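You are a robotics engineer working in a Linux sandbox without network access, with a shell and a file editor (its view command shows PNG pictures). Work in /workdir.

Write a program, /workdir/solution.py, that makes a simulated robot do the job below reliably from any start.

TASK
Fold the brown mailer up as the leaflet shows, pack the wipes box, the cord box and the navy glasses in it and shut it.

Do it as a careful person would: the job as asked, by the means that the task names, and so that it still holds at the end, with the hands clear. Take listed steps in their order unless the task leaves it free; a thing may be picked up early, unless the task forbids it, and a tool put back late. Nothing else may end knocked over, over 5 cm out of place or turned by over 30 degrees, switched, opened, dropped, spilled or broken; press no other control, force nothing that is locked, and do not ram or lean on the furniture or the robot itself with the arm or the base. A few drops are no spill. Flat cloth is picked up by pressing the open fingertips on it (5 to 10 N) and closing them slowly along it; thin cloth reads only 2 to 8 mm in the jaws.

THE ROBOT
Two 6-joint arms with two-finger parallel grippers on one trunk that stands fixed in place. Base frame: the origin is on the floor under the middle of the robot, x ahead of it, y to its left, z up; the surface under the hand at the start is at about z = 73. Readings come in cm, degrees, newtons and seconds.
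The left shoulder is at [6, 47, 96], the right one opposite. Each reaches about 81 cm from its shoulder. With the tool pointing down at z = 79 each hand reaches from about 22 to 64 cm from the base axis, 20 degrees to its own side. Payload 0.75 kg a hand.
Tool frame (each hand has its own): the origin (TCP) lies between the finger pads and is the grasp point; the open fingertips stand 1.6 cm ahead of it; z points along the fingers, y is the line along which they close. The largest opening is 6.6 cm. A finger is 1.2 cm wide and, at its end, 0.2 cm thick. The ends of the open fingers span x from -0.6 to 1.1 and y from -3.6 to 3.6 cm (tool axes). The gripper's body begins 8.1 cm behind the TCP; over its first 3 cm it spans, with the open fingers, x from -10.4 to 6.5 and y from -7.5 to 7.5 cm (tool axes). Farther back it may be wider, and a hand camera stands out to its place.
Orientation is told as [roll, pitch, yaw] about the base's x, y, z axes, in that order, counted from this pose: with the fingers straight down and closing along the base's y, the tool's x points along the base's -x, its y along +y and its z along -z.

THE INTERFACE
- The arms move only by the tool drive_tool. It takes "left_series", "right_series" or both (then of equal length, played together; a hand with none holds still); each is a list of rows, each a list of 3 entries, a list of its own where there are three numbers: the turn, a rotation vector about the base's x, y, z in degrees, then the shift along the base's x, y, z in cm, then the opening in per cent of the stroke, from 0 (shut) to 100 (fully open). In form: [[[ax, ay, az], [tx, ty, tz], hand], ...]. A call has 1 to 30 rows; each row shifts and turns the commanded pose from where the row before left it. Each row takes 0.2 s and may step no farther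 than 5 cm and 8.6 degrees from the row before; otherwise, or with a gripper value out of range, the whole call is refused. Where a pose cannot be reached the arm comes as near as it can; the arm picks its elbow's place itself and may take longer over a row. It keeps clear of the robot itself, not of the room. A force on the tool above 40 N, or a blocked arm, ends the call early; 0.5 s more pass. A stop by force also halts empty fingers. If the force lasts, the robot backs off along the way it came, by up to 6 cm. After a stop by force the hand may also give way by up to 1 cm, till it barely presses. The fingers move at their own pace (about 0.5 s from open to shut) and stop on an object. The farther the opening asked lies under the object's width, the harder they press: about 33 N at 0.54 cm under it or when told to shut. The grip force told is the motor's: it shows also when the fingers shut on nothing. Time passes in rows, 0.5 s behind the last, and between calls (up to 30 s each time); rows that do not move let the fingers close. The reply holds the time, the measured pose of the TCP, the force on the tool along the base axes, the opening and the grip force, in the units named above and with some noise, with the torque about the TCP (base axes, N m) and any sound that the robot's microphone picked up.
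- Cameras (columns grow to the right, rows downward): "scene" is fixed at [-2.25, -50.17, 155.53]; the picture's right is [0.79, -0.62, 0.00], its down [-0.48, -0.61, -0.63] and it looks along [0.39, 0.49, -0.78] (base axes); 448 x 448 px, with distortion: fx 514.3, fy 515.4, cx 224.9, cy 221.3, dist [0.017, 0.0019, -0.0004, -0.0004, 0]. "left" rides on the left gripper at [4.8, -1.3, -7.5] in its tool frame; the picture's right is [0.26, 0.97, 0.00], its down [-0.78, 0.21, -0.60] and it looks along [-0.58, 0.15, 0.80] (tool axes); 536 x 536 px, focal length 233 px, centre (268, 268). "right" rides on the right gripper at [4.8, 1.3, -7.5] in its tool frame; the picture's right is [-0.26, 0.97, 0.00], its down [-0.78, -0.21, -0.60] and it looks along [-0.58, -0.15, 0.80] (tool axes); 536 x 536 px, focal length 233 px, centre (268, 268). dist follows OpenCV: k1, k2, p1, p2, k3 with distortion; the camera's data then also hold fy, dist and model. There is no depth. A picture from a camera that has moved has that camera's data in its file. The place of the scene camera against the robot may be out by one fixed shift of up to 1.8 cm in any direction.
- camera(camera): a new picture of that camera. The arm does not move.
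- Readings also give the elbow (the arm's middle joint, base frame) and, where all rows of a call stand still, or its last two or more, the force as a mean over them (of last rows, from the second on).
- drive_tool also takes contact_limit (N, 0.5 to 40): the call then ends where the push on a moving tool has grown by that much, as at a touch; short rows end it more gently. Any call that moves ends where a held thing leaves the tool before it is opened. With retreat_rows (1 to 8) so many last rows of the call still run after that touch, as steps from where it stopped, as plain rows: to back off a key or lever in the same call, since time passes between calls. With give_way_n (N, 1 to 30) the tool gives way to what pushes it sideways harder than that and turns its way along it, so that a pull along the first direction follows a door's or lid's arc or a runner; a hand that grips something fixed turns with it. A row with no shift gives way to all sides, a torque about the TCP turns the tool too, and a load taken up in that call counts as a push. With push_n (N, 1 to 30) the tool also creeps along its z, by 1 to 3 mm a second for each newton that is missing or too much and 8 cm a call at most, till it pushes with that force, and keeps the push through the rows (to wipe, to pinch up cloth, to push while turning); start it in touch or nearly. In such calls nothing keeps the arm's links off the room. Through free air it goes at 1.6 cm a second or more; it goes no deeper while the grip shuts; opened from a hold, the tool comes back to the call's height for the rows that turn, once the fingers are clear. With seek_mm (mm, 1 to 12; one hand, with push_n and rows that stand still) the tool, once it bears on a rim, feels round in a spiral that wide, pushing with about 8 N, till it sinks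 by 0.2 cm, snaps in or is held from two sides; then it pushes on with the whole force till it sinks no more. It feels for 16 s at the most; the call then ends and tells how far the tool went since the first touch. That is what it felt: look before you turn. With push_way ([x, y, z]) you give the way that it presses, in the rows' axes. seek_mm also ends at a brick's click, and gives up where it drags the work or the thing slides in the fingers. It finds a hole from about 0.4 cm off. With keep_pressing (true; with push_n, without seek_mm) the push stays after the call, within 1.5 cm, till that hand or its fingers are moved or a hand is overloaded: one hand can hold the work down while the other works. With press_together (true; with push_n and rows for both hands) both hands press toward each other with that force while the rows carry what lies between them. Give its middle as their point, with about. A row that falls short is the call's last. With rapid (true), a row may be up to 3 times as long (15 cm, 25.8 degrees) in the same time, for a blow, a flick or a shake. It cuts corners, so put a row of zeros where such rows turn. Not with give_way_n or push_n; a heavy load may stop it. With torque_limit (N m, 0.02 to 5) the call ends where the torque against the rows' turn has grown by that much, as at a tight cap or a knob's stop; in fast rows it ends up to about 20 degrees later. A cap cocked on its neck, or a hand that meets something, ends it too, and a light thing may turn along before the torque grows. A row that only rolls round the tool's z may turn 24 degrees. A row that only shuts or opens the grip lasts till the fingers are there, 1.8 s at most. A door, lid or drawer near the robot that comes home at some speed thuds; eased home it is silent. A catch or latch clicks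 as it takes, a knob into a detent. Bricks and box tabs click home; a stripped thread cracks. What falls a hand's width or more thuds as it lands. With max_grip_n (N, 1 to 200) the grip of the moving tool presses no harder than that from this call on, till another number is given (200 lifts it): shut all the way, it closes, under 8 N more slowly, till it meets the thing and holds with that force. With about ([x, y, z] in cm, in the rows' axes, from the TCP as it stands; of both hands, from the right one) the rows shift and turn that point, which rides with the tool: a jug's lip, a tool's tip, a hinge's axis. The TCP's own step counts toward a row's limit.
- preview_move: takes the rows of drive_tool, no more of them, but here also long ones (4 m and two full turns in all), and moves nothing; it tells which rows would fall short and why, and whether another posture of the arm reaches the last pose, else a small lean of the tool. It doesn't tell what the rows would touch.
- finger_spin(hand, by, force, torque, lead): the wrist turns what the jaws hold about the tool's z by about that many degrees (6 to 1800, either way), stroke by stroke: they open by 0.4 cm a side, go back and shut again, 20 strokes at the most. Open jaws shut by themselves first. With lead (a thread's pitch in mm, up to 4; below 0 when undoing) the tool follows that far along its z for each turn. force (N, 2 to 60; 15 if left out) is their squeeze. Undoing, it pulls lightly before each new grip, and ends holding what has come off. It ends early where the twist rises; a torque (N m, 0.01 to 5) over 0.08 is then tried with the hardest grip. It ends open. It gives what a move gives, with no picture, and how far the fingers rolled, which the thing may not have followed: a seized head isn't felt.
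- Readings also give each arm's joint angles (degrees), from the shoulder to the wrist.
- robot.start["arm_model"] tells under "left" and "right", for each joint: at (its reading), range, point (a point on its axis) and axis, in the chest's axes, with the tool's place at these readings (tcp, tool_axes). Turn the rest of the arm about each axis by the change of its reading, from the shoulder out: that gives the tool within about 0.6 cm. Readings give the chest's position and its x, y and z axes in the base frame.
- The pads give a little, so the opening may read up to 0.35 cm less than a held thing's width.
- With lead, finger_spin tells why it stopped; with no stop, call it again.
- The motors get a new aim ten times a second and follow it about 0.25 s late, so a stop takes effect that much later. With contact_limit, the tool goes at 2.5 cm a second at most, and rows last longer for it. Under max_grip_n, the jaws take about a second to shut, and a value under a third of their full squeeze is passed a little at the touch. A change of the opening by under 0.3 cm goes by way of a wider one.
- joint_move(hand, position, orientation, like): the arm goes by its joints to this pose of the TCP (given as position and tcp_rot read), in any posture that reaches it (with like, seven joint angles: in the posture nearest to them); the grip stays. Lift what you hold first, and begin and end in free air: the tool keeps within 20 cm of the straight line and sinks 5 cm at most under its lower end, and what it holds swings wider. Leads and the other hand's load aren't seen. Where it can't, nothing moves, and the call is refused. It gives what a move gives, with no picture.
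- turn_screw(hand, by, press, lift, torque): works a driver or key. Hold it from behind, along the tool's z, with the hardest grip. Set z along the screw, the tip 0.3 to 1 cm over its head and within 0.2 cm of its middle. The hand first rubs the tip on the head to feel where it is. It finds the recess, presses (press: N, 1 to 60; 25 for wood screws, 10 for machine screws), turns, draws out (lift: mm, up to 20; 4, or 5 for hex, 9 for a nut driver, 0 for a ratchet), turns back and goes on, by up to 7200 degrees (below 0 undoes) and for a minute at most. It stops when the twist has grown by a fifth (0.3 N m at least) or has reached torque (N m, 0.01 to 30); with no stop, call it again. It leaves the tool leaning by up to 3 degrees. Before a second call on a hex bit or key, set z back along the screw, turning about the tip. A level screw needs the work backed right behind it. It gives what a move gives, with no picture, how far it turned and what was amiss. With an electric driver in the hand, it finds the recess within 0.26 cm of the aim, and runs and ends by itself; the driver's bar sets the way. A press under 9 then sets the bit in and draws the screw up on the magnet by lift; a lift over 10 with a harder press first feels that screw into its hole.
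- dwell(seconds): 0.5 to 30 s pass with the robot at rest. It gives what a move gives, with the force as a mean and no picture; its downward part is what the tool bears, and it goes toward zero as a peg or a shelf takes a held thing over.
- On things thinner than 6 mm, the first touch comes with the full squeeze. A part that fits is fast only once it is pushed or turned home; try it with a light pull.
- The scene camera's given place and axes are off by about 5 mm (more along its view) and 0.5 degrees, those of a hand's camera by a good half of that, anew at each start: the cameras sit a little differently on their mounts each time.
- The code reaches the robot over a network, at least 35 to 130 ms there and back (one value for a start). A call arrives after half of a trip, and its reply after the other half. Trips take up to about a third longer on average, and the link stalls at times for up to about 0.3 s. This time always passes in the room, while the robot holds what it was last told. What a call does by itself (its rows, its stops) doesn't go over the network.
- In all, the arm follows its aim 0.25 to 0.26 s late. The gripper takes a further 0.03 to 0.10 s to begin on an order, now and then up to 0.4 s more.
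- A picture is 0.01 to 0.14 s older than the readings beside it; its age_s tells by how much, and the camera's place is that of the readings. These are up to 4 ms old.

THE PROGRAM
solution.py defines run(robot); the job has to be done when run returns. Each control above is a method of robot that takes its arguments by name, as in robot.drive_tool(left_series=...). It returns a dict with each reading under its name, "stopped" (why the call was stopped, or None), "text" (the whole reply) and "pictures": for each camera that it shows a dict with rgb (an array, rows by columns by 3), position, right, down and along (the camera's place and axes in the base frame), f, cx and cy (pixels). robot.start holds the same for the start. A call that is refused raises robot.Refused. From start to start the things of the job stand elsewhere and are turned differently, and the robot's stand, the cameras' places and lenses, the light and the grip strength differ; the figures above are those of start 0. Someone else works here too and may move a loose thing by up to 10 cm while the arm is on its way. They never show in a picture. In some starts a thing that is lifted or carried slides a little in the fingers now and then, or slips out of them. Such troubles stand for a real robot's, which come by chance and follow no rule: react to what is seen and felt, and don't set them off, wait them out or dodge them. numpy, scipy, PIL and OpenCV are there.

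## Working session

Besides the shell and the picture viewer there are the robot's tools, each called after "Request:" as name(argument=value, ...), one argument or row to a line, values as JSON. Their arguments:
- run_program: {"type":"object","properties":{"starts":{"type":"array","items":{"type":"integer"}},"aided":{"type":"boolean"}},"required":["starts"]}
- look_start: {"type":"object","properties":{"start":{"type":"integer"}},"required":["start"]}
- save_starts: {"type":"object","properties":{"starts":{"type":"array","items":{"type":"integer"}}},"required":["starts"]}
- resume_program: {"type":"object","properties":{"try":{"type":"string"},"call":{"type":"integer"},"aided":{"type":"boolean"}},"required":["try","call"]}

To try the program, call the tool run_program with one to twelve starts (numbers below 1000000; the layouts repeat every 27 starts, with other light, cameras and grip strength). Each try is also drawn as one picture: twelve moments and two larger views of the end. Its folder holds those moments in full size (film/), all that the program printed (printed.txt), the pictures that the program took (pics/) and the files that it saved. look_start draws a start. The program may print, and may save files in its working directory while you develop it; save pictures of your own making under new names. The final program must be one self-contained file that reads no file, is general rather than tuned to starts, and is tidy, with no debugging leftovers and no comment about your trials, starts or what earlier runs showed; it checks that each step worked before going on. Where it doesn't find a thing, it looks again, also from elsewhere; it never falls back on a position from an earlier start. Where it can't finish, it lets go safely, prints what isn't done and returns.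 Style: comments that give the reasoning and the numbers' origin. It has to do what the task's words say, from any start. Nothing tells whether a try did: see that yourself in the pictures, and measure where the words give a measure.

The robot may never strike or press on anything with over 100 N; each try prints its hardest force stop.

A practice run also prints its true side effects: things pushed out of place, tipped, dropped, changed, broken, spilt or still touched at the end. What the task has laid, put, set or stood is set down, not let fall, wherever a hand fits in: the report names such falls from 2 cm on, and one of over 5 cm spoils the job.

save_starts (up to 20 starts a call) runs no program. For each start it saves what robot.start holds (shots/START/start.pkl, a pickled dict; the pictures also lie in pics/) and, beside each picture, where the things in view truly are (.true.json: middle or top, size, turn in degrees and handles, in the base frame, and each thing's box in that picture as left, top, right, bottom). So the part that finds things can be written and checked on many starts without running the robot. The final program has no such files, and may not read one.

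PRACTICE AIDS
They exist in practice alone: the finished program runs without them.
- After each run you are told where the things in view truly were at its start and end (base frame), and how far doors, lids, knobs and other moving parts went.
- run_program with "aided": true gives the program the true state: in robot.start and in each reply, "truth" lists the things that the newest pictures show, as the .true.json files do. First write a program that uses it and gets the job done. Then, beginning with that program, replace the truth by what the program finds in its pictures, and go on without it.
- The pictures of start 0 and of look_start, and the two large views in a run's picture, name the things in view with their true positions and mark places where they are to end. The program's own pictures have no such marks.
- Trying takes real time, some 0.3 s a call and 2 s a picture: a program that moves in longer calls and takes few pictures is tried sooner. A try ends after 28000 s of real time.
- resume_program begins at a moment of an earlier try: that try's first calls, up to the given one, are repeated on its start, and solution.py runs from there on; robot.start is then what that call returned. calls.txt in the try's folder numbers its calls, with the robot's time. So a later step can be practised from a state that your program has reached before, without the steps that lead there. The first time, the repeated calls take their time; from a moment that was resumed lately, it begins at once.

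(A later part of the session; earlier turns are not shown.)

Request:
run_program(
  starts=[0,3,4,6,9,10,11,13,17,20,24,26],
  aided=true,
)

```text
start 0: the program ran to its end; ended at 53 s after 34 calls; force stops 0; side effects: none; picture: runs/066_start0/film.png
truly, at the start (base frame, cm): brown mailer middle [28.3, -6.7, 73.1], turned -79.0 degrees; wipes box middle [59.6, -16.7, 73.8], turned 110.0 degrees; brown mailer inside top [28.7, -6.6, 73.3], turned -79.0 degrees; cord box middle [47.1, 19.2, 73.8], turned -152.0 degrees; navy glasses middle [34.8, -34.4, 74.3], turned 35.0 degrees; brown mailer left back ear middle [34.1, 6.4, 73.1], turned to 0.0 degrees (shut 90.0, open 0.0); brown mailer left lid wing middle [42.4, 7.2, 73.1], turned to 0.0 degrees (shut 90.0, open 0.0); brown mailer left outer wall middle [25.9, 6.1, 73.1], turned to -0.0 degrees (shut 90.0, open 0.0); brown mailer left wall top middle [25.2, 9.5, 73.1], turned to -0.0 degrees (shut 90.0, open 0.0); brown mailer left inner wall middle [24.6, 12.9, 73.1], turned to -0.0 degrees (shut 90.0, open 0.0); brown mailer back wall middle [36.5, -5.1, 73.1], turned to -0.0 degrees (shut 90.0, open 0.0); brown mailer lid middle [44.5, -3.6, 73.1], turned to -0.0 degrees (shut 90.0, open 0.0); navy glasses right temple middle [33.9, -34.0, 73.8], turned to 87.6 degrees (shut 88.0, open 0.0); brown mailer left front ear middle [18.1, 3.3, 73.1], turned to -0.0 degrees (shut 90.0, open 0.0); navy glasses left temple middle [34.7, -33.4, 73.2], turned to 85.0 degrees (shut 85.0, open 0.0); brown mailer tuck flap middle [52.1, -2.1, 73.1], turned to -0.0 degrees (shut 90.0, open 0.0)
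truly, at the end (base frame, cm): brown mailer middle [28.3, -6.7, 73.1], turned -79.0 degrees; wipes box middle [59.6, -16.7, 73.8], turned 110.0 degrees; brown mailer inside top [28.7, -6.6, 73.3], turned -79.0 degrees; cord box middle [47.1, 19.2, 73.8], turned -152.0 degrees; navy glasses middle [34.8, -34.4, 74.3], turned 35.0 degrees; navy glasses right temple middle [33.9, -34.0, 73.8], turned to 87.6 degrees (shut 88.0, open 0.0); navy glasses left temple middle [34.7, -33.4, 73.2], turned to 85.0 degrees (shut 85.0, open 0.0); brown mailer left lid wing middle [42.4, 7.2, 73.1], turned to 0.0 degrees (shut 90.0, open 0.0); brown mailer right inner wall middle [32.1, -26.2, 73.1], turned to -0.0 degrees (shut 90.0, open 0.0); brown mailer right wall top middle [31.4, -22.9, 73.1], turned to -0.0 degrees (shut 90.0, open 0.0); brown mailer left back ear middle [34.1, 6.4, 73.1], turned to 0.0 degrees (shut 90.0, open 0.0); sun stick middle [26.3, -51.5, 74.2], turned -94.0 degrees; brown mailer right outer wall middle [30.8, -19.4, 73.1], turned to -0.0 degrees (shut 90.0, open 0.0); orange sunglasses middle [34.6, -54.9, 73.9], turned -87.0 degrees; brown mailer right front ear middle [22.5, -19.7, 73.1], turned to -0.0 degrees (shut 90.0, open 0.0); brown mailer left inner wall middle [24.6, 12.9, 73.1], turned to -0.0 degrees (shut 90.0, open 0.0)
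truly, parts that move: brown mailer left back ear turns from 90 (shut) to 0 (open) degrees: 0 at the start, 0 to 0 on the way, 0 at the end; brown mailer left lid wing turns from 90 (shut) to 0 (open) degrees: 0 at the start, 0 to 0 on the way, 0 at the end; brown mailer left outer wall turns from 90 (shut) to 0 (open) degrees: -0 at the start, -0 to -0 on the way, -0 at the end; brown mailer left wall top turns from 90 (shut) to 0 (open) degrees: -0 at the start, -0 to -0 on the way, -0 at the end; brown mailer left inner wall turns from 90 (shut) to 0 (open) degrees: -0 at the start, -0 to -0 on the way, -0 at the end; brown mailer back wall turns from 90 (shut) to 0 (open) degrees: -0 at the start, -0 to -0 on the way, -0 at the end; brown mailer lid turns from 90 (shut) to 0 (open) degrees: -0 at the start, -0 to -0 on the way, -0 at the end; navy glasses right temple turns from 88 (shut) to 0 (open) degrees: 87.6 at the start, 87.6 to 87.6 on the way, 87.6 at the end
cal 16 16 [0.23 0.29 0.2  0.35 0.15 0.21 0.23 0.29 0.24 0.23 0.19 0.27 0.25 0.28 0.17 0.19]
3.173814058303833 M[28.08 -6.51] 11.1  M[28.34 -6.66] 10.9 
[ 0.04 -0.02 -0.    0.53  1.24 -2.33] [-0.21 -0.15 -0.03 -0.24  0.14  0.33] [144.07 140.58 138.33]
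[ 0.17 -0.23  0.07  0.82  0.18  4.34] [ 0.14  0.23  0.04 -0.51 -0.14  0.42] [138.75 141.96 141.65]
25 cal: | M[28.3, -6.7, 73.1] 11 t0
no grip wipes box

start 3: the program ran to its end; ended at 54 s after 36 calls; force stops 0; side effects: none; picture: runs/066_start3/film.png
truly, at the start (base frame, cm): brown mailer middle [27.5, -12.6, 73.1], turned -57.0 degrees; wipes box middle [51.7, -40.2, 73.8], turned -166.0 degrees; brown mailer inside top [27.8, -12.4, 73.3], turned -57.0 degrees; navy glasses middle [34.6, -40.8, 74.3], turned -25.0 degrees; brown mailer left back ear middle [28.0, 1.7, 73.1], turned to 0.0 degrees (shut 90.0, open 0.0); brown mailer left outer wall middle [20.4, -1.7, 73.1], turned to -0.0 degrees (shut 90.0, open 0.0); brown mailer back wall middle [34.5, -8.1, 73.1], turned to -0.0 degrees (shut 90.0, open 0.0); brown mailer left lid wing middle [35.3, 5.5, 73.1], turned to 0.0 degrees (shut 90.0, open 0.0); brown mailer left wall top middle [18.5, 1.2, 73.1], turned to -0.0 degrees (shut 90.0, open 0.0); brown mailer lid middle [41.3, -3.7, 73.1], turned to -0.0 degrees (shut 90.0, open 0.0); brown mailer left inner wall middle [16.7, 4.1, 73.1], turned to -0.0 degrees (shut 90.0, open 0.0); brown mailer front wall middle [20.5, -17.1, 73.1], turned to 0.0 degrees (shut 90.0, open 0.0); navy glasses right temple middle [34.5, -39.8, 73.8], turned to 87.6 degrees (shut 88.0, open 0.0); brown mailer tuck flap middle [47.8, 0.5, 73.1], turned to -0.0 degrees (shut 90.0, open 0.0); navy glasses left temple middle [35.4, -40.2, 73.2], turned to 85.0 degrees (shut 85.0, open 0.0); brown mailer right back ear middle [40.7, -18.1, 73.1], turned to 0.0 degrees (shut 90.0, open 0.0)
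truly, at the end (base frame, cm): brown mailer middle [27.5, -12.6, 73.1], turned -57.0 degrees; wipes box middle [51.7, -40.2, 73.8], turned -166.0 degrees; brown mailer inside top [27.8, -12.4, 73.3], turned -57.0 degrees; cord box middle [39.5, 16.8, 73.8], turned 77.0 degrees; navy glasses middle [34.6, -40.8, 74.3], turned -25.0 degrees; navy glasses right temple middle [34.5, -39.8, 73.8], turned to 87.6 degrees (shut 88.0, open 0.0); navy glasses left temple middle [35.4, -40.2, 73.2], turned to 85.0 degrees (shut 85.0, open 0.0); brown mailer left lid wing middle [35.3, 5.5, 73.1], turned to 0.0 degrees (shut 90.0, open 0.0); brown mailer right inner wall middle [38.3, -29.3, 73.1], turned to -0.0 degrees (shut 90.0, open 0.0); brown mailer right front ear middle [27.0, -26.9, 73.1], turned to -0.0 degrees (shut 90.0, open 0.0); brown mailer right wall top middle [36.4, -26.5, 73.1], turned to -0.0 degrees (shut 90.0, open 0.0); brown mailer left back ear middle [28.0, 1.7, 73.1], turned to 0.0 degrees (shut 90.0, open 0.0); brown mailer tuck flap middle [47.8, 0.5, 73.1], turned to -0.0 degrees (shut 90.0, open 0.0); brown mailer right outer wall middle [34.5, -23.6, 73.1], turned to -0.0 degrees (shut 90.0, open 0.0); brown mailer lid middle [41.3, -3.7, 73.1], turned to -0.0 degrees (shut 90.0, open 0.0); sun stick middle [21.3, -56.5, 74.2], turned -94.0 degrees
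truly, parts that move: brown mailer left back ear turns from 90 (shut) to 0 (open) degrees: 0 at the start, 0 to 0 on the way, 0 at the end; brown mailer left outer wall turns from 90 (shut) to 0 (open) degrees: -0 at the start, -0 to -0 on the way, -0 at the end; brown mailer back wall turns from 90 (shut) to 0 (open) degrees: -0 at the start, -0 to -0 on the way, -0 at the end; brown mailer left lid wing turns from 90 (shut) to 0 (open) degrees: 0 at the start, 0 to 0 on the way, 0 at the end; brown mailer left wall top turns from 90 (shut) to 0 (open) degrees: -0 at the start, -0 to -0 on the way, -0 at the end; brown mailer lid turns from 90 (shut) to 0 (open) degrees: -0 at the start, -0 to -0 on the way, -0 at the end; brown mailer left inner wall turns from 90 (shut) to 0 (open) degrees: -0 at the start, -0 to -0 on the way, -0 at the end; brown mailer front wall turns from 90 (shut) to 0 (open) degrees: 0 at the start, 0 to 0 on the way, 0 at the end
cal 15 15 [0.18 0.27 0.16 0.24 0.24 0.17 0.2  0.17 0.22 0.16 0.16 0.25 0.17 0.19 0.22]
2.9698708057403564 M[ 27.44 -12.79] 32.5  M[ 27.5  -12.62] 32.8 
[-0.03 -0.23  0.16 -1.14 -0.69 -0.59] [-0.28 -0.01  0.    0.45 -0.14 -0.39] [153.2  158.27 153.95]
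[-1.23 -0.3   0.13  2.3   0.88 -0.51] [-0.15 -0.17  0.03  0.05 -0.27 -0.23] [130.04 136.02 135.5 ]
25 cal: | M[27.5, -12.6, 73.1] 33 t0

start 4: the program ran to its end; ended at 53 s after 36 calls; force stops 0; side effects: none; picture: runs/066_start4/film.png
truly, at the start (base frame, cm): brown mailer middle [37.3, -12.8, 73.1], turned -51.0 degrees; wipes box middle [60.6, -25.8, 73.8], turned 96.0 degrees; brown mailer inside top [37.6, -12.6, 73.3], turned -51.0 degrees; cord box middle [60.7, 23.6, 73.8], turned -169.0 degrees; navy glasses middle [37.2, -36.1, 74.3], turned 5.0 degrees; navy glasses right temple middle [36.6, -35.2, 73.8], turned to 87.6 degrees (shut 88.0, open 0.0); navy glasses left temple middle [37.6, -35.1, 73.2], turned to 85.0 degrees (shut 85.0, open 0.0); brown mailer right front ear middle [38.3, -27.1, 73.1], turned to -0.0 degrees (shut 90.0, open 0.0); brown mailer left back ear middle [36.4, 1.5, 73.1], turned to 0.0 degrees (shut 90.0, open 0.0); brown mailer front wall middle [30.9, -18.0, 73.1], turned to 0.0 degrees (shut 90.0, open 0.0); brown mailer right outer wall middle [45.4, -23.0, 73.1], turned to -0.0 degrees (shut 90.0, open 0.0); brown mailer left lid wing middle [43.3, 6.0, 73.1], turned to 0.0 degrees (shut 90.0, open 0.0); brown mailer right wall top middle [47.6, -25.7, 73.1], turned to -0.0 degrees (shut 90.0, open 0.0); brown mailer left wall top middle [27.0, 0.1, 73.1], turned to -0.0 degrees (shut 90.0, open 0.0); brown mailer right inner wall middle [49.7, -28.3, 73.1], turned to -0.0 degrees (shut 90.0, open 0.0); brown mailer left inner wall middle [24.9, 2.7, 73.1], turned to -0.0 degrees (shut 90.0, open 0.0)
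truly, at the end (base frame, cm): brown mailer middle [37.3, -12.8, 73.1], turned -51.0 degrees; wipes box middle [60.6, -25.8, 73.8], turned 96.0 degrees; brown mailer inside top [37.6, -12.6, 73.3], turned -51.0 degrees; cord box middle [60.7, 23.6, 73.8], turned -169.0 degrees; navy glasses middle [37.2, -36.1, 74.3], turned 5.0 degrees; navy glasses right temple middle [36.6, -35.2, 73.8], turned to 87.6 degrees (shut 88.0, open 0.0); navy glasses left temple middle [37.6, -35.1, 73.2], turned to 85.0 degrees (shut 85.0, open 0.0); brown mailer right front ear middle [38.3, -27.1, 73.1], turned to -0.0 degrees (shut 90.0, open 0.0); brown mailer right inner wall middle [49.7, -28.3, 73.1], turned to -0.0 degrees (shut 90.0, open 0.0); brown mailer right outer wall middle [45.4, -23.0, 73.1], turned to -0.0 degrees (shut 90.0, open 0.0); sun stick middle [31.3, -51.5, 74.2], turned -94.0 degrees; orange sunglasses middle [39.6, -54.9, 73.9], turned -87.0 degrees; brown mailer front wall middle [30.9, -18.0, 73.1], turned to 0.0 degrees (shut 90.0, open 0.0); brown mailer tuck flap middle [56.3, 2.3, 73.1], turned to -0.0 degrees (shut 90.0, open 0.0); brown mailer left lid wing middle [43.3, 6.0, 73.1], turned to 0.0 degrees (shut 90.0, open 0.0); blue tray middle [54.5, -55.0, 74.7], turned -90.0 degrees
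truly, parts that move: navy glasses right temple turns from 88 (shut) to 0 (open) degrees: 87.6 at the start, 87.6 to 87.6 on the way, 87.6 at the end; navy glasses left temple turns from 85 (shut) to 0 (open) degrees: 85 at the start, 85 to 85 on the way, 85 at the end; brown mailer right front ear turns from 90 (shut) to 0 (open) degrees: -0 at the start, -0 to -0 on the way, -0 at the end; brown mailer left back ear turns from 90 (shut) to 0 (open) degrees: 0 at the start, 0 to 0 on the way, 0 at the end; brown mailer front wall turns from 90 (shut) to 0 (open) degrees: 0 at the start, 0 to 0 on the way, 0 at the end; brown mailer right outer wall turns from 90 (shut) to 0 (open) degrees: -0 at the start, -0 to -0 on the way, -0 at the end; brown mailer left lid wing turns from 90 (shut) to 0 (open) degrees: 0 at the start, 0 to 0 on the way, 0 at the end; brown mailer right wall top turns from 90 (shut) to 0 (open) degrees: -0 at the start, -0 to -0 on the way, -0 at the end
cal 16 16 [0.28 0.29 0.18 0.27 0.23 0.58 0.25 0.24 0.32 0.34 0.23 0.3  0.24 0.63 0.17 0.27]
3.6359572410583496 M[ 36.77 -12.83] 38.4  M[ 37.34 -12.8 ] 38.7 
[ 0.06 -0.24  0.37 -0.51  0.67  1.63] [-0.34  0.08  0.01 -0.04  0.09  0.06] [141.66 149.56 156.99]
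[ 0.24  0.6  -0.82 -0.92  2.52  0.36] [-0.22  0.01  0.01 -0.26 -0.15 -0.34] [155.   164.19 174.29]
25 cal: | M[37.3, -12.8, 73.1] 39 t0

start 6: the program ran to its end; ended at 49 s after 36 calls; force stops 0; side effects: none; picture: runs/066_start6/film.png
truly, at the start (base frame, cm): brown mailer middle [33.1, 7.9, 73.1], turned -111.0 degrees; wipes box middle [52.9, -18.6, 73.8], turned 24.0 degrees; brown mailer inside top [33.5, 7.7, 73.3], turned -111.0 degrees; cord box middle [54.8, 22.9, 73.8], turned 107.0 degrees; navy glasses middle [29.0, -20.0, 74.3], turned 15.0 degrees; brown mailer left outer wall middle [37.8, 20.0, 73.1], turned to -0.0 degrees (shut 90.0, open 0.0); brown mailer left back ear middle [44.9, 15.9, 73.1], turned to 0.0 degrees (shut 90.0, open 0.0); brown mailer left wall top middle [39.0, 23.2, 73.1], turned to -0.0 degrees (shut 90.0, open 0.0); brown mailer back wall middle [40.8, 4.9, 73.1], turned to -0.0 degrees (shut 90.0, open 0.0); brown mailer left front ear middle [29.7, 21.8, 73.1], turned to -0.0 degrees (shut 90.0, open 0.0); brown mailer left inner wall middle [40.2, 26.4, 73.1], turned to -0.0 degrees (shut 90.0, open 0.0); brown mailer left lid wing middle [52.4, 12.2, 73.1], turned to 0.0 degrees (shut 90.0, open 0.0); navy glasses right temple middle [28.3, -19.2, 73.8], turned to 87.6 degrees (shut 88.0, open 0.0); brown mailer front wall middle [25.4, 10.8, 73.1], turned to 0.0 degrees (shut 90.0, open 0.0); navy glasses left temple middle [29.2, -19.0, 73.2], turned to 85.0 degrees (shut 85.0, open 0.0); brown mailer right inner wall middle [25.9, -10.7, 73.1], turned to -0.0 degrees (shut 90.0, open 0.0)
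truly, at the end (base frame, cm): brown mailer middle [33.1, 7.9, 73.1], turned -111.0 degrees; wipes box middle [52.9, -18.6, 73.8], turned 24.0 degrees; cord box middle [54.8, 22.9, 73.8], turned 107.0 degrees; navy glasses middle [29.0, -20.0, 74.3], turned 15.0 degrees; navy glasses right temple middle [28.3, -19.2, 73.8], turned to 87.6 degrees (shut 88.0, open 0.0); navy glasses left temple middle [29.2, -19.0, 73.2], turned to 85.0 degrees (shut 85.0, open 0.0); brown mailer right inner wall middle [25.9, -10.7, 73.1], turned to -0.0 degrees (shut 90.0, open 0.0); brown mailer left inner wall middle [40.2, 26.4, 73.1], turned to -0.0 degrees (shut 90.0, open 0.0); brown mailer right wall top middle [27.1, -7.5, 73.1], turned to -0.0 degrees (shut 90.0, open 0.0); brown mailer left back ear middle [44.9, 15.9, 73.1], turned to 0.0 degrees (shut 90.0, open 0.0); brown mailer left lid wing middle [52.4, 12.2, 73.1], turned to 0.0 degrees (shut 90.0, open 0.0); brown mailer left wall top middle [39.0, 23.2, 73.1], turned to -0.0 degrees (shut 90.0, open 0.0); brown mailer right back ear middle [36.5, -6.1, 73.1], turned to 0.0 degrees (shut 90.0, open 0.0); brown mailer right outer wall middle [28.4, -4.3, 73.1], turned to -0.0 degrees (shut 90.0, open 0.0); brown mailer left outer wall middle [37.8, 20.0, 73.1], turned to -0.0 degrees (shut 90.0, open 0.0); brown mailer right lid wing middle [44.4, -8.3, 73.1], turned to 0.0 degrees (shut 90.0, open 0.0)
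truly, parts that move: brown mailer left outer wall turns from 90 (shut) to 0 (open) degrees: -0 at the start, -0 to -0 on the way, -0 at the end; brown mailer left back ear turns from 90 (shut) to 0 (open) degrees: 0 at the start, 0 to 0 on the way, 0 at the end; brown mailer left wall top turns from 90 (shut) to 0 (open) degrees: -0 at the start, -0 to -0 on the way, -0 at the end; brown mailer back wall turns from 90 (shut) to 0 (open) degrees: -0 at the start, -0 to -0 on the way, -0 at the end; brown mailer left front ear turns from 90 (shut) to 0 (open) degrees: -0 at the start, -0 to -0 on the way, -0 at the end; brown mailer left inner wall turns from 90 (shut) to 0 (open) degrees: -0 at the start, -0 to -0 on the way, -0 at the end; brown mailer left lid wing turns from 90 (shut) to 0 (open) degrees: 0 at the start, 0 to 0 on the way, 0 at the end; navy glasses right temple turns from 88 (shut) to 0 (open) degrees: 87.6 at the start, 87.6 to 87.6 on the way, 87.6 at the end
cal 14 14 [0.33 0.28 0.38 0.23 0.24 0.23 0.26 0.26 0.28 0.33 0.22 0.24 0.25 0.19]
3.5805041790008545 M[33.62  7.98] -20.8  M[33.08  7.86] -21.1 
[ 1.84 -0.19 -0.27 -4.12  0.24  0.99] [-0.2   0.06  0.    0.13  0.01 -0.02] [161.93 164.24 167.2 ]
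[ 0.65  0.02 -0.14 -0.6  -2.35  0.43] [-0.07  0.15  0.03 -0.06 -0.25  0.04] [140.18 145.66 148.2 ]
25 cal: | M[33.1, 7.9, 73.1] -21 t0

start 9: the program ran to its end; ended at 49 s after 34 calls; force stops 0; side effects: none; picture: runs/066_start9/film.png
truly, at the start (base frame, cm): brown mailer middle [33.6, 11.9, 73.1], turned -87.0 degrees; wipes box middle [62.7, -22.3, 73.8], turned 90.0 degrees; brown mailer inside top [34.0, 11.9, 73.3], turned -87.0 degrees; cord box middle [46.2, 36.0, 73.8], turned -56.0 degrees; navy glasses middle [46.8, -15.2, 74.3], turned 19.0 degrees; brown mailer left outer wall middle [32.9, 24.9, 73.1], turned to -0.0 degrees (shut 90.0, open 0.0); brown mailer left wall top middle [32.7, 28.3, 73.1], turned to -0.0 degrees (shut 90.0, open 0.0); brown mailer left inner wall middle [32.5, 31.7, 73.1], turned to -0.0 degrees (shut 90.0, open 0.0); brown mailer left back ear middle [41.1, 24.1, 73.1], turned to 0.0 degrees (shut 90.0, open 0.0); brown mailer left front ear middle [24.8, 23.2, 73.1], turned to -0.0 degrees (shut 90.0, open 0.0); brown mailer back wall middle [41.9, 12.3, 73.1], turned to -0.0 degrees (shut 90.0, open 0.0); brown mailer front wall middle [25.4, 11.4, 73.1], turned to -0.0 degrees (shut 90.0, open 0.0); brown mailer left lid wing middle [49.4, 23.8, 73.1], turned to 0.0 degrees (shut 90.0, open 0.0); brown mailer lid middle [50.0, 12.8, 73.1], turned to -0.0 degrees (shut 90.0, open 0.0); strap tin middle [31.3, -46.5, 74.0], turned -90.0 degrees; brown mailer right back ear middle [42.4, 0.6, 73.1], turned to 0.0 degrees (shut 90.0, open 0.0)
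truly, at the end (base frame, cm): brown mailer middle [33.6, 11.9, 73.1], turned -87.0 degrees; wipes box middle [62.7, -22.3, 73.8], turned 90.0 degrees; brown mailer inside top [34.0, 11.9, 73.3], turned -87.0 degrees; cord box middle [46.2, 36.0, 73.8], turned -56.0 degrees; navy glasses middle [46.8, -15.2, 74.3], turned 19.0 degrees; navy glasses right temple middle [46.0, -14.6, 73.8], turned to 87.6 degrees (shut 88.0, open 0.0); navy glasses left temple middle [47.0, -14.3, 73.2], turned to 85.0 degrees (shut 85.0, open 0.0); brown mailer left lid wing middle [49.4, 23.8, 73.1], turned to 0.0 degrees (shut 90.0, open 0.0); brown mailer left back ear middle [41.1, 24.1, 73.1], turned to 0.0 degrees (shut 90.0, open 0.0); brown mailer right inner wall middle [34.7, -8.0, 73.1], turned to -0.0 degrees (shut 90.0, open 0.0); brown mailer right wall top middle [34.5, -4.6, 73.1], turned to -0.0 degrees (shut 90.0, open 0.0); brown mailer left inner wall middle [32.5, 31.7, 73.1], turned to -0.0 degrees (shut 90.0, open 0.0); brown mailer left wall top middle [32.7, 28.3, 73.1], turned to -0.0 degrees (shut 90.0, open 0.0); brown mailer left outer wall middle [32.9, 24.9, 73.1], turned to -0.0 degrees (shut 90.0, open 0.0); brown mailer right back ear middle [42.4, 0.6, 73.1], turned to 0.0 degrees (shut 90.0, open 0.0); brown mailer right outer wall middle [34.3, -1.1, 73.1], turned to -0.0 degrees (shut 90.0, open 0.0)
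truly, parts that move: brown mailer left outer wall turns from 90 (shut) to 0 (open) degrees: -0 at the start, -0 to -0 on the way, -0 at the end; brown mailer left wall top turns from 90 (shut) to 0 (open) degrees: -0 at the start, -0 to -0 on the way, -0 at the end; brown mailer left inner wall turns from 90 (shut) to 0 (open) degrees: -0 at the start, -0 to -0 on the way, -0 at the end; brown mailer left back ear turns from 90 (shut) to 0 (open) degrees: 0 at the start, 0 to 0 on the way, 0 at the end; brown mailer left front ear turns from 90 (shut) to 0 (open) degrees: -0 at the start, -0 to -0 on the way, -0 at the end; brown mailer back wall turns from 90 (shut) to 0 (open) degrees: -0 at the start, -0 to -0 on the way, -0 at the end; brown mailer front wall turns from 90 (shut) to 0 (open) degrees: -0 at the start, -0 to -0 on the way, -0 at the end; brown mailer left lid wing turns from 90 (shut) to 0 (open) degrees: 0 at the start, 0 to 0 on the way, 0 at the end
cal 14 14 [0.18 0.39 0.4  0.21 0.19 0.14 0.29 0.21 0.19 0.24 0.21 0.31 0.26 0.17]
3.387239933013916 M[33.69 12.04] 3.9  M[33.62 11.9 ] 2.9 
[ 1.68 -0.23  0.14 -3.48  1.16 -4.61] [ 0.22  0.35 -0.03  0.25 -0.08 -0.2 ] [162.08 175.31 185.63]
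[ 0.85 -0.05 -0.12 -0.43 -2.35  0.49] [-0.05  0.07  0.   -0.44 -0.08  0.36] [149.19 162.03 172.39]
25 cal: | M[33.6, 11.9, 73.1] 3 t0
no grip wipes box

start 10: the program ran to its end; ended at 50 s after 36 calls; force stops 0; side effects: none; picture: runs/066_start10/film.png
truly, at the start (base frame, cm): brown mailer middle [36.7, 7.7, 73.1], turned -77.0 degrees; wipes box middle [51.0, -13.2, 73.8], turned -22.0 degrees; brown mailer inside top [37.1, 7.8, 73.3], turned -77.0 degrees; cord box middle [57.3, 25.1, 73.8], turned -134.0 degrees; navy glasses middle [36.4, -24.9, 74.3], turned -1.0 degrees; brown mailer right front ear middle [31.4, -5.6, 73.1], turned to -0.0 degrees (shut 90.0, open 0.0); brown mailer right wall top middle [40.4, -8.4, 73.1], turned to -0.0 degrees (shut 90.0, open 0.0); brown mailer right inner wall middle [41.2, -11.7, 73.1], turned to -0.0 degrees (shut 90.0, open 0.0); brown mailer right outer wall middle [39.6, -5.0, 73.1], turned to -0.0 degrees (shut 90.0, open 0.0); navy glasses right temple middle [35.9, -24.0, 73.8], turned to 87.6 degrees (shut 88.0, open 0.0); navy glasses left temple middle [36.9, -24.1, 73.2], turned to 85.0 degrees (shut 85.0, open 0.0); brown mailer right back ear middle [47.3, -1.9, 73.1], turned to 0.0 degrees (shut 90.0, open 0.0); brown mailer front wall middle [28.6, 5.8, 73.1], turned to 0.0 degrees (shut 90.0, open 0.0); brown mailer left outer wall middle [33.8, 20.4, 73.1], turned to -0.0 degrees (shut 90.0, open 0.0); brown mailer left front ear middle [26.1, 17.3, 73.1], turned to -0.0 degrees (shut 90.0, open 0.0); brown mailer left wall top middle [33.0, 23.8, 73.1], turned to -0.0 degrees (shut 90.0, open 0.0)
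truly, at the end (base frame, cm): brown mailer middle [36.7, 7.7, 73.1], turned -77.0 degrees; wipes box middle [51.0, -13.2, 73.8], turned -22.0 degrees; brown mailer inside top [37.1, 7.8, 73.3], turned -77.0 degrees; cord box middle [57.3, 25.1, 73.8], turned -134.0 degrees; navy glasses middle [36.4, -24.9, 74.3], turned -1.0 degrees; brown mailer left lid wing middle [50.2, 22.1, 73.1], turned to 0.0 degrees (shut 90.0, open 0.0); navy glasses right temple middle [35.9, -24.0, 73.8], turned to 87.6 degrees (shut 88.0, open 0.0); navy glasses left temple middle [36.9, -24.1, 73.2], turned to 85.0 degrees (shut 85.0, open 0.0); brown mailer tuck flap middle [60.3, 13.2, 73.1], turned to -0.0 degrees (shut 90.0, open 0.0); brown mailer lid middle [52.7, 11.4, 73.1], turned to -0.0 degrees (shut 90.0, open 0.0); brown mailer left back ear middle [42.0, 21.0, 73.1], turned to 0.0 degrees (shut 90.0, open 0.0); brown mailer right inner wall middle [41.2, -11.7, 73.1], turned to -0.0 degrees (shut 90.0, open 0.0); brown mailer right wall top middle [40.4, -8.4, 73.1], turned to -0.0 degrees (shut 90.0, open 0.0); brown mailer back wall middle [44.8, 9.6, 73.1], turned to -0.0 degrees (shut 90.0, open 0.0); brown mailer right outer wall middle [39.6, -5.0, 73.1], turned to -0.0 degrees (shut 90.0, open 0.0); brown mailer left outer wall middle [33.8, 20.4, 73.1], turned to -0.0 degrees (shut 90.0, open 0.0)
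truly, parts that move: brown mailer right front ear turns from 90 (shut) to 0 (open) degrees: -0 at the start, -0 to -0 on the way, -0 at the end; brown mailer right wall top turns from 90 (shut) to 0 (open) degrees: -0 at the start, -0 to -0 on the way, -0 at the end; brown mailer right inner wall turns from 90 (shut) to 0 (open) degrees: -0 at the start, -0 to -0 on the way, -0 at the end; brown mailer right outer wall turns from 90 (shut) to 0 (open) degrees: -0 at the start, -0 to -0 on the way, -0 at the end; navy glasses right temple turns from 88 (shut) to 0 (open) degrees: 87.6 at the start, 87.6 to 87.6 on the way, 87.6 at the end; navy glasses left temple turns from 85 (shut) to 0 (open) degrees: 85 at the start, 85 to 85 on the way, 85 at the end; brown mailer right back ear turns from 90 (shut) to 0 (open) degrees: 0 at the start, 0 to 0 on the way, 0 at the end; brown mailer front wall turns from 90 (shut) to 0 (open) degrees: 0 at the start, 0 to 0 on the way, 0 at the end
cal 15 15 [0.26 0.37 0.2  0.23 0.16 0.33 0.21 0.24 0.22 0.21 0.26 0.27 0.26 0.23 0.29]
2.7719204425811768 M[36.43  7.18] 12.0  M[36.7  7.7] 12.9 
[-0.57 -0.18  0.14 -1.3  -1.11 -0.13] [ 0.1  -0.06 -0.03  0.12  0.27 -0.  ] [163.63 168.6  169.71]
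[-1.5  -0.14  0.1   1.54  3.64  0.84] [-0.06 -0.07  0.01 -0.24 -0.08  0.47] [144.57 150.31 151.94]
25 cal: | M[36.7, 7.7, 73.1] 13 t0

start 11: the program ran to its end; ended at 49 s after 34 calls; force stops 0; side effects: none; picture: runs/066_start11/film.png
truly, at the start (base frame, cm): brown mailer middle [33.2, -4.8, 73.1], turned -96.0 degrees; wipes box middle [50.6, -30.5, 73.8], turned 26.0 degrees; brown mailer inside top [33.6, -4.8, 73.3], turned -96.0 degrees; cord box middle [65.1, 10.6, 73.8], turned 89.0 degrees; navy glasses middle [34.5, -35.0, 74.3], turned 31.0 degrees; navy glasses right temple middle [33.6, -34.5, 73.8], turned to 87.6 degrees (shut 88.0, open 0.0); navy glasses left temple middle [34.4, -34.0, 73.2], turned to 85.0 degrees (shut 85.0, open 0.0); brown mailer left outer wall middle [34.6, 8.2, 73.1], turned to -0.0 degrees (shut 90.0, open 0.0); brown mailer left back ear middle [42.6, 6.1, 73.1], turned to 0.0 degrees (shut 90.0, open 0.0); brown mailer left wall top middle [34.9, 11.6, 73.1], turned to -0.0 degrees (shut 90.0, open 0.0); brown mailer back wall middle [41.5, -5.6, 73.1], turned to -0.0 degrees (shut 90.0, open 0.0); brown mailer left front ear middle [26.3, 7.8, 73.1], turned to -0.0 degrees (shut 90.0, open 0.0); brown mailer front wall middle [25.0, -3.9, 73.1], turned to -0.0 degrees (shut 90.0, open 0.0); brown mailer left inner wall middle [35.3, 15.0, 73.1], turned to -0.0 degrees (shut 90.0, open 0.0); brown mailer right inner wall middle [31.2, -24.6, 73.1], turned to -0.0 degrees (shut 90.0, open 0.0); sun stick middle [31.3, -51.5, 74.2], turned -94.0 degrees
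truly, at the end (base frame, cm): brown mailer middle [33.2, -4.8, 73.1], turned -96.0 degrees; wipes box middle [50.6, -30.5, 73.8], turned 26.0 degrees; cord box middle [65.1, 10.6, 73.8], turned 89.0 degrees; navy glasses middle [34.5, -35.0, 74.3], turned 31.0 degrees; navy glasses right temple middle [33.6, -34.5, 73.8], turned to 87.6 degrees (shut 88.0, open 0.0); navy glasses left temple middle [34.4, -34.0, 73.2], turned to 85.0 degrees (shut 85.0, open 0.0); brown mailer right inner wall middle [31.2, -24.6, 73.1], turned to -0.0 degrees (shut 90.0, open 0.0); brown mailer right wall top middle [31.5, -21.2, 73.1], turned to -0.0 degrees (shut 90.0, open 0.0); brown mailer right outer wall middle [31.9, -17.7, 73.1], turned to -0.0 degrees (shut 90.0, open 0.0); brown mailer right lid wing middle [48.4, -17.4, 73.1], turned to 0.0 degrees (shut 90.0, open 0.0); sun stick middle [31.3, -51.5, 74.2], turned -94.0 degrees; brown mailer left inner wall middle [35.3, 15.0, 73.1], turned to -0.0 degrees (shut 90.0, open 0.0); orange sunglasses middle [39.6, -54.9, 73.9], turned -87.0 degrees; brown mailer left wall top middle [34.9, 11.6, 73.1], turned to -0.0 degrees (shut 90.0, open 0.0); brown mailer left outer wall middle [34.6, 8.2, 73.1], turned to -0.0 degrees (shut 90.0, open 0.0); brown mailer left front ear middle [26.3, 7.8, 73.1], turned to -0.0 degrees (shut 90.0, open 0.0)
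truly, parts that move: navy glasses right temple turns from 88 (shut) to 0 (open) degrees: 87.6 at the start, 87.6 to 87.6 on the way, 87.6 at the end; navy glasses left temple turns from 85 (shut) to 0 (open) degrees: 85 at the start, 85 to 85 on the way, 85 at the end; brown mailer left outer wall turns from 90 (shut) to 0 (open) degrees: -0 at the start, -0 to -0 on the way, -0 at the end; brown mailer left back ear turns from 90 (shut) to 0 (open) degrees: 0 at the start, 0 to 0 on the way, 0 at the end; brown mailer left wall top turns from 90 (shut) to 0 (open) degrees: -0 at the start, -0 to -0 on the way, -0 at the end; brown mailer back wall turns from 90 (shut) to 0 (open) degrees: -0 at the start, -0 to -0 on the way, -0 at the end; brown mailer left front ear turns from 90 (shut) to 0 (open) degrees: -0 at the start, -0 to -0 on the way, -0 at the end; brown mailer front wall turns from 90 (shut) to 0 (open) degrees: -0 at the start, -0 to -0 on the way, -0 at the end
cal 13 12 [ 0.33  0.26  0.23  0.18  0.14  0.2   0.26  0.23  0.33  0.23 16.12  0.23  0.21]
3.6797893047332764 M[32.46 -5.12] -7.0  M[33.22 -4.78] -5.9 
[-1.08 -0.27  0.49  0.08 -1.07  5.84] [-0.15 -0.    0.04 -0.17  0.02  0.14] [133.34 147.14 161.35]
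[-1.42 -0.57  0.26  2.17  4.03 -2.37] [ 0.15  0.33 -0.04  0.17  0.2  -0.54] [146.31 155.97 170.2 ]
25 cal: | M[33.2, -4.8, 73.1] -6 t0
no grip cord box

start 13: the program ran to its end; ended at 48 s after 34 calls; force stops 0; side effects: none; picture: runs/066_start13/film.png
truly, at the start (base frame, cm): brown mailer middle [30.9, -3.3, 73.1], turned -117.0 degrees; wipes box middle [65.9, -27.4, 73.8], turned -81.0 degrees; brown mailer inside top [31.3, -3.4, 73.3], turned -117.0 degrees; cord box middle [54.0, 20.9, 73.8], turned -30.0 degrees; navy glasses middle [44.1, -34.1, 74.3], turned -17.0 degrees; brown mailer right lid wing middle [40.6, -20.5, 73.1], turned to 0.0 degrees (shut 90.0, open 0.0); brown mailer right back ear middle [32.9, -17.4, 73.1], turned to 0.0 degrees (shut 90.0, open 0.0); navy glasses right temple middle [43.8, -33.1, 73.8], turned to 87.6 degrees (shut 88.0, open 0.0); brown mailer right wall top middle [23.5, -18.0, 73.1], turned to -0.0 degrees (shut 90.0, open 0.0); brown mailer right outer wall middle [25.0, -14.9, 73.1], turned to -0.0 degrees (shut 90.0, open 0.0); brown mailer right inner wall middle [21.9, -21.0, 73.1], turned to -0.0 degrees (shut 90.0, open 0.0); navy glasses left temple middle [44.8, -33.4, 73.2], turned to 85.0 degrees (shut 85.0, open 0.0); brown mailer lid middle [45.6, -10.7, 73.1], turned to -0.0 degrees (shut 90.0, open 0.0); brown mailer back wall middle [38.3, -7.0, 73.1], turned to -0.0 degrees (shut 90.0, open 0.0); brown mailer tuck flap middle [52.5, -14.2, 73.1], turned to -0.0 degrees (shut 90.0, open 0.0); brown mailer left front ear middle [29.0, 10.9, 73.1], turned to -0.0 degrees (shut 90.0, open 0.0)
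truly, at the end (base frame, cm): brown mailer middle [30.9, -3.3, 73.1], turned -117.0 degrees; wipes box middle [65.9, -27.4, 73.8], turned -81.0 degrees; brown mailer inside top [31.3, -3.4, 73.3], turned -117.0 degrees; cord box middle [54.0, 20.9, 73.8], turned -30.0 degrees; navy glasses middle [44.1, -34.1, 74.3], turned -17.0 degrees; navy glasses right temple middle [43.8, -33.1, 73.8], turned to 87.6 degrees (shut 88.0, open 0.0); navy glasses left temple middle [44.8, -33.4, 73.2], turned to 85.0 degrees (shut 85.0, open 0.0); brown mailer left inner wall middle [39.9, 14.5, 73.1], turned to -0.0 degrees (shut 90.0, open 0.0); brown mailer right lid wing middle [40.6, -20.5, 73.1], turned to 0.0 degrees (shut 90.0, open 0.0); brown mailer left outer wall middle [36.8, 8.3, 73.1], turned to -0.0 degrees (shut 90.0, open 0.0); brown mailer left back ear middle [43.5, 3.5, 73.1], turned to 0.0 degrees (shut 90.0, open 0.0); blue tray middle [49.5, -55.0, 74.7], turned -90.0 degrees; brown mailer tuck flap middle [52.5, -14.2, 73.1], turned to -0.0 degrees (shut 90.0, open 0.0); brown mailer right back ear middle [32.9, -17.4, 73.1], turned to 0.0 degrees (shut 90.0, open 0.0); orange sunglasses middle [34.6, -54.9, 73.9], turned -87.0 degrees; brown mailer left lid wing middle [50.6, -0.9, 73.1], turned to 0.0 degrees (shut 90.0, open 0.0)
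truly, parts that move: brown mailer right lid wing turns from 90 (shut) to 0 (open) degrees: 0 at the start, 0 to 0 on the way, 0 at the end; brown mailer right back ear turns from 90 (shut) to 0 (open) degrees: 0 at the start, 0 to 0 on the way, 0 at the end; navy glasses right temple turns from 88 (shut) to 0 (open) degrees: 87.6 at the start, 87.6 to 87.6 on the way, 87.6 at the end; brown mailer right wall top turns from 90 (shut) to 0 (open) degrees: -0 at the start, -0 to -0 on the way, -0 at the end; brown mailer right outer wall turns from 90 (shut) to 0 (open) degrees: -0 at the start, -0 to -0 on the way, -0 at the end; brown mailer right inner wall turns from 90 (shut) to 0 (open) degrees: -0 at the start, -0 to -0 on the way, -0 at the end; navy glasses left temple turns from 85 (shut) to 0 (open) degrees: 85 at the start, 85 to 85 on the way, 85 at the end; brown mailer lid turns from 90 (shut) to 0 (open) degrees: -0 at the start, -0 to -0 on the way, -0 at the end
cal 15 15 [0.23 0.18 0.28 0.34 0.24 0.31 0.19 0.3  0.23 0.55 0.23 0.85 0.25 0.17 0.34]
3.0698423385620117 M[30.97 -3.21] -26.7  M[30.93 -3.27] -27.0 
[ 0.24  0.04 -0.06 -0.01  0.06 -2.36] [ 0.12  0.12 -0.02 -0.02 -0.01  0.25] [149.76 159.27 164.39]
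[ 1.44  0.51 -0.36 -4.5  -0.01 -0.99] [-0.1  -0.34  0.    0.28 -0.05  0.47] [144.13 149.91 151.86]
25 cal: | M[30.9, -3.3, 73.1] -27 t0
no grip wipes box

start 17: the program ran to its end; ended at 54 s after 36 calls; force stops 0; side effects: none; picture: runs/066_start17/film.png
truly, at the start (base frame, cm): brown mailer middle [23.3, 1.8, 73.1], turned -82.0 degrees; wipes box middle [43.7, -27.0, 73.8], turned 149.0 degrees; brown mailer inside top [23.7, 1.9, 73.3], turned -82.0 degrees; cord box middle [48.7, 18.2, 73.8], turned -164.0 degrees; navy glasses middle [28.1, -29.1, 74.3], turned 24.0 degrees; brown mailer back wall middle [31.6, 3.0, 73.1], turned to -0.0 degrees (shut 90.0, open 0.0); brown mailer left back ear middle [29.7, 14.6, 73.1], turned to 0.0 degrees (shut 90.0, open 0.0); brown mailer left lid wing middle [38.0, 15.0, 73.1], turned to 0.0 degrees (shut 90.0, open 0.0); brown mailer lid middle [39.6, 4.2, 73.1], turned to -0.0 degrees (shut 90.0, open 0.0); brown mailer left outer wall middle [21.5, 14.7, 73.1], turned to -0.0 degrees (shut 90.0, open 0.0); brown mailer tuck flap middle [47.3, 5.3, 73.1], turned to -0.0 degrees (shut 90.0, open 0.0); brown mailer left wall top middle [21.0, 18.1, 73.1], turned to -0.0 degrees (shut 90.0, open 0.0); brown mailer right lid wing middle [41.2, -6.7, 73.1], turned to 0.0 degrees (shut 90.0, open 0.0); brown mailer right back ear middle [33.1, -8.7, 73.1], turned to 0.0 degrees (shut 90.0, open 0.0); brown mailer left inner wall middle [20.5, 21.5, 73.1], turned to -0.0 degrees (shut 90.0, open 0.0); navy glasses right temple middle [27.3, -28.5, 73.8], turned to 87.6 degrees (shut 88.0, open 0.0)
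truly, at the end (base frame, cm): brown mailer middle [23.3, 1.8, 73.1], turned -82.0 degrees; wipes box middle [43.7, -27.0, 73.8], turned 149.0 degrees; brown mailer inside top [23.7, 1.9, 73.3], turned -82.0 degrees; cord box middle [48.7, 18.2, 73.8], turned -164.0 degrees; navy glasses middle [28.1, -29.1, 74.3], turned 24.0 degrees; navy glasses right temple middle [27.3, -28.5, 73.8], turned to 87.6 degrees (shut 88.0, open 0.0); navy glasses left temple middle [28.2, -28.1, 73.2], turned to 85.0 degrees (shut 85.0, open 0.0); brown mailer right inner wall middle [26.2, -17.9, 73.1], turned to -0.0 degrees (shut 90.0, open 0.0); brown mailer left lid wing middle [38.0, 15.0, 73.1], turned to 0.0 degrees (shut 90.0, open 0.0); brown mailer tuck flap middle [47.3, 5.3, 73.1], turned to -0.0 degrees (shut 90.0, open 0.0); brown mailer right wall top middle [25.7, -14.5, 73.1], turned to -0.0 degrees (shut 90.0, open 0.0); brown mailer right outer wall middle [25.2, -11.1, 73.1], turned to -0.0 degrees (shut 90.0, open 0.0); brown mailer lid middle [39.6, 4.2, 73.1], turned to -0.0 degrees (shut 90.0, open 0.0); brown mailer right back ear middle [33.1, -8.7, 73.1], turned to 0.0 degrees (shut 90.0, open 0.0); sun stick middle [21.3, -46.5, 74.2], turned -94.0 degrees; orange sunglasses middle [29.6, -49.9, 73.9], turned -87.0 degrees
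truly, parts that move: brown mailer back wall turns from 90 (shut) to 0 (open) degrees: -0 at the start, -0 to -0 on the way, -0 at the end; brown mailer left back ear turns from 90 (shut) to 0 (open) degrees: 0 at the start, 0 to 0 on the way, 0 at the end; brown mailer left lid wing turns from 90 (shut) to 0 (open) degrees: 0 at the start, 0 to 0 on the way, 0 at the end; brown mailer lid turns from 90 (shut) to 0 (open) degrees: -0 at the start, -0 to -0 on the way, -0 at the end; brown mailer left outer wall turns from 90 (shut) to 0 (open) degrees: -0 at the start, -0 to -0 on the way, -0 at the end; brown mailer tuck flap turns from 90 (shut) to 0 (open) degrees: -0 at the start, -0 to -0 on the way, -0 at the end; brown mailer left wall top turns from 90 (shut) to 0 (open) degrees: -0 at the start, -0 to -0 on the way, -0 at the end; brown mailer right lid wing turns from 90 (shut) to 0 (open) degrees: 0 at the start, 0 to 0 on the way, 0 at the end
cal 16 16 [0.18 0.27 0.19 0.27 0.31 0.25 0.18 0.22 0.21 0.16 0.42 0.26 0.29 0.25 0.16 0.29]
3.7882065773010254 M[23.69  1.75] 8.3  M[23.3  1.8] 8.1 
[ 0.28 -0.25  0.26 -0.83 -1.27 -0.72] [-0.09  0.14 -0.   -0.11 -0.02 -0.1 ] [165.88 159.12 155.47]
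[ 1.06 -0.19  0.18 -2.23 -1.63 -1.89] [ 0.01 -0.23 -0.02  0.16  0.02  0.13] [120.73 122.39 121.63]
25 cal: | M[23.3, 1.8, 73.1] 8 t0

start 20: the program ran to its end; ended at 48 s after 36 calls; force stops 0; side effects: none; picture: runs/066_start20/film.png
truly, at the start (base frame, cm): brown mailer middle [32.7, 4.1, 73.1], turned -59.0 degrees; wipes box middle [56.0, -20.4, 73.8], turned 2.0 degrees; brown mailer inside top [33.0, 4.3, 73.3], turned -59.0 degrees; cord box middle [47.3, 30.8, 73.8], turned -144.0 degrees; navy glasses middle [31.4, -23.0, 74.3], turned 32.0 degrees; brown mailer left back ear middle [33.7, 18.4, 73.1], turned to 0.0 degrees (shut 90.0, open 0.0); brown mailer left lid wing middle [41.2, 21.9, 73.1], turned to 0.0 degrees (shut 90.0, open 0.0); brown mailer back wall middle [39.9, 8.3, 73.1], turned to -0.0 degrees (shut 90.0, open 0.0); brown mailer lid middle [46.8, 12.5, 73.1], turned to -0.0 degrees (shut 90.0, open 0.0); brown mailer left outer wall middle [26.1, 15.3, 73.1], turned to -0.0 degrees (shut 90.0, open 0.0); brown mailer left wall top middle [24.3, 18.3, 73.1], turned to -0.0 degrees (shut 90.0, open 0.0); brown mailer right front ear middle [31.7, -10.2, 73.1], turned to -0.0 degrees (shut 90.0, open 0.0); navy glasses right temple middle [30.5, -22.5, 73.8], turned to 87.6 degrees (shut 88.0, open 0.0); brown mailer left inner wall middle [22.6, 21.2, 73.1], turned to -0.0 degrees (shut 90.0, open 0.0); navy glasses left temple middle [31.3, -22.0, 73.2], turned to 85.0 degrees (shut 85.0, open 0.0); brown mailer tuck flap middle [53.5, 16.5, 73.1], turned to -0.0 degrees (shut 90.0, open 0.0)
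truly, at the end (base frame, cm): brown mailer middle [32.7, 4.1, 73.1], turned -59.0 degrees; wipes box middle [56.0, -20.4, 73.8], turned 2.0 degrees; cord box middle [47.3, 30.8, 73.8], turned -144.0 degrees; navy glasses middle [31.4, -23.0, 74.3], turned 32.0 degrees; navy glasses right temple middle [30.5, -22.5, 73.8], turned to 87.6 degrees (shut 88.0, open 0.0); navy glasses left temple middle [31.3, -22.0, 73.2], turned to 85.0 degrees (shut 85.0, open 0.0); brown mailer left lid wing middle [41.2, 21.9, 73.1], turned to 0.0 degrees (shut 90.0, open 0.0); sun stick middle [26.3, -36.5, 74.2], turned -94.0 degrees; brown mailer right front ear middle [31.7, -10.2, 73.1], turned to -0.0 degrees (shut 90.0, open 0.0); brown mailer left back ear middle [33.7, 18.4, 73.1], turned to 0.0 degrees (shut 90.0, open 0.0); brown mailer tuck flap middle [53.5, 16.5, 73.1], turned to -0.0 degrees (shut 90.0, open 0.0); orange sunglasses middle [34.6, -39.9, 73.9], turned -87.0 degrees; brown mailer lid middle [46.8, 12.5, 73.1], turned to -0.0 degrees (shut 90.0, open 0.0); brown mailer right inner wall middle [42.8, -13.0, 73.1], turned to -0.0 degrees (shut 90.0, open 0.0); brown mailer right wall top middle [41.1, -10.1, 73.1], turned to -0.0 degrees (shut 90.0, open 0.0); brown mailer right outer wall middle [39.3, -7.1, 73.1], turned to -0.0 degrees (shut 90.0, open 0.0)
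truly, parts that move: brown mailer left back ear turns from 90 (shut) to 0 (open) degrees: 0 at the start, 0 to 0 on the way, 0 at the end; brown mailer left lid wing turns from 90 (shut) to 0 (open) degrees: 0 at the start, 0 to 0 on the way, 0 at the end; brown mailer back wall turns from 90 (shut) to 0 (open) degrees: -0 at the start, -0 to -0 on the way, -0 at the end; brown mailer lid turns from 90 (shut) to 0 (open) degrees: -0 at the start, -0 to -0 on the way, -0 at the end; brown mailer left outer wall turns from 90 (shut) to 0 (open) degrees: -0 at the start, -0 to -0 on the way, -0 at the end; brown mailer left wall top turns from 90 (shut) to 0 (open) degrees: -0 at the start, -0 to -0 on the way, -0 at the end; brown mailer right front ear turns from 90 (shut) to 0 (open) degrees: -0 at the start, -0 to -0 on the way, -0 at the end; navy glasses right temple turns from 88 (shut) to 0 (open) degrees: 87.6 at the start, 87.6 to 87.6 on the way, 87.6 at the end
cal 15 15 [0.13 0.28 0.16 0.32 0.12 0.24 0.2  0.29 0.24 0.39 0.23 0.25 0.34 0.19 0.19]
3.6835715770721436 M[32.65  3.92] 30.4  M[32.7   4.09] 30.6 
[-0.11 -0.16  0.22 -0.5  -0.52  0.59] [-0.21  0.23  0.01 -0.16 -0.02  0.36] [145.4  149.93 148.29]
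[-1.05 -0.26  0.08  2.08  1.12 -0.49] [ 0.17  0.08  0.01  0.13 -0.1   0.51] [126.03 130.55 131.74]
25 cal: | M[32.7, 4.1, 73.1] 31 t0

start 24: the program ran to its end; ended at 50 s after 36 calls; force stops 0; side effects: none; picture: runs/066_start24/film.png
truly, at the start (base frame, cm): brown mailer middle [24.7, 6.8, 73.1], turned -90.0 degrees; wipes box middle [51.3, -16.0, 73.8], turned 146.0 degrees; brown mailer inside top [25.1, 6.8, 73.3], turned -90.0 degrees; cord box middle [42.2, 28.0, 73.8], turned -29.0 degrees; navy glasses middle [37.7, -18.1, 74.3], turned 19.0 degrees; brown mailer left lid wing middle [41.2, 17.7, 73.1], turned to 0.0 degrees (shut 90.0, open 0.0); brown mailer left back ear middle [32.9, 18.5, 73.1], turned to 0.0 degrees (shut 90.0, open 0.0); brown mailer lid middle [41.2, 6.7, 73.1], turned to -0.0 degrees (shut 90.0, open 0.0); brown mailer back wall middle [33.0, 6.7, 73.1], turned to -0.0 degrees (shut 90.0, open 0.0); brown mailer left outer wall middle [24.8, 19.8, 73.1], turned to -0.0 degrees (shut 90.0, open 0.0); brown mailer left wall top middle [24.8, 23.3, 73.1], turned to -0.0 degrees (shut 90.0, open 0.0); brown mailer tuck flap middle [48.9, 6.6, 73.1], turned to -0.0 degrees (shut 90.0, open 0.0); navy glasses right temple middle [36.9, -17.5, 73.8], turned to 87.6 degrees (shut 88.0, open 0.0); brown mailer left inner wall middle [24.8, 26.7, 73.1], turned to -0.0 degrees (shut 90.0, open 0.0); navy glasses left temple middle [37.8, -17.2, 73.2], turned to 85.0 degrees (shut 85.0, open 0.0); brown mailer right inner wall middle [24.6, -13.1, 73.1], turned to -0.0 degrees (shut 90.0, open 0.0)
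truly, at the end (base frame, cm): brown mailer middle [24.7, 6.8, 73.1], turned -90.0 degrees; wipes box middle [51.3, -16.0, 73.8], turned 146.0 degrees; brown mailer inside top [25.1, 6.8, 73.3], turned -90.0 degrees; cord box middle [42.2, 28.0, 73.8], turned -29.0 degrees; navy glasses middle [37.7, -18.1, 74.3], turned 19.0 degrees; navy glasses right temple middle [36.9, -17.5, 73.8], turned to 87.6 degrees (shut 88.0, open 0.0); navy glasses left temple middle [37.8, -17.2, 73.2], turned to 85.0 degrees (shut 85.0, open 0.0); brown mailer left lid wing middle [41.2, 17.7, 73.1], turned to 0.0 degrees (shut 90.0, open 0.0); brown mailer right lid wing middle [41.1, -4.3, 73.1], turned to 0.0 degrees (shut 90.0, open 0.0); brown mailer left back ear middle [32.9, 18.5, 73.1], turned to 0.0 degrees (shut 90.0, open 0.0); brown mailer right back ear middle [32.8, -5.0, 73.1], turned to 0.0 degrees (shut 90.0, open 0.0); brown mailer right inner wall middle [24.6, -13.1, 73.1], turned to -0.0 degrees (shut 90.0, open 0.0); brown mailer right wall top middle [24.6, -9.7, 73.1], turned to -0.0 degrees (shut 90.0, open 0.0); brown mailer lid middle [41.2, 6.7, 73.1], turned to -0.0 degrees (shut 90.0, open 0.0); brown mailer right outer wall middle [24.6, -6.2, 73.1], turned to -0.0 degrees (shut 90.0, open 0.0); brown mailer tuck flap middle [48.9, 6.6, 73.1], turned to -0.0 degrees (shut 90.0, open 0.0)
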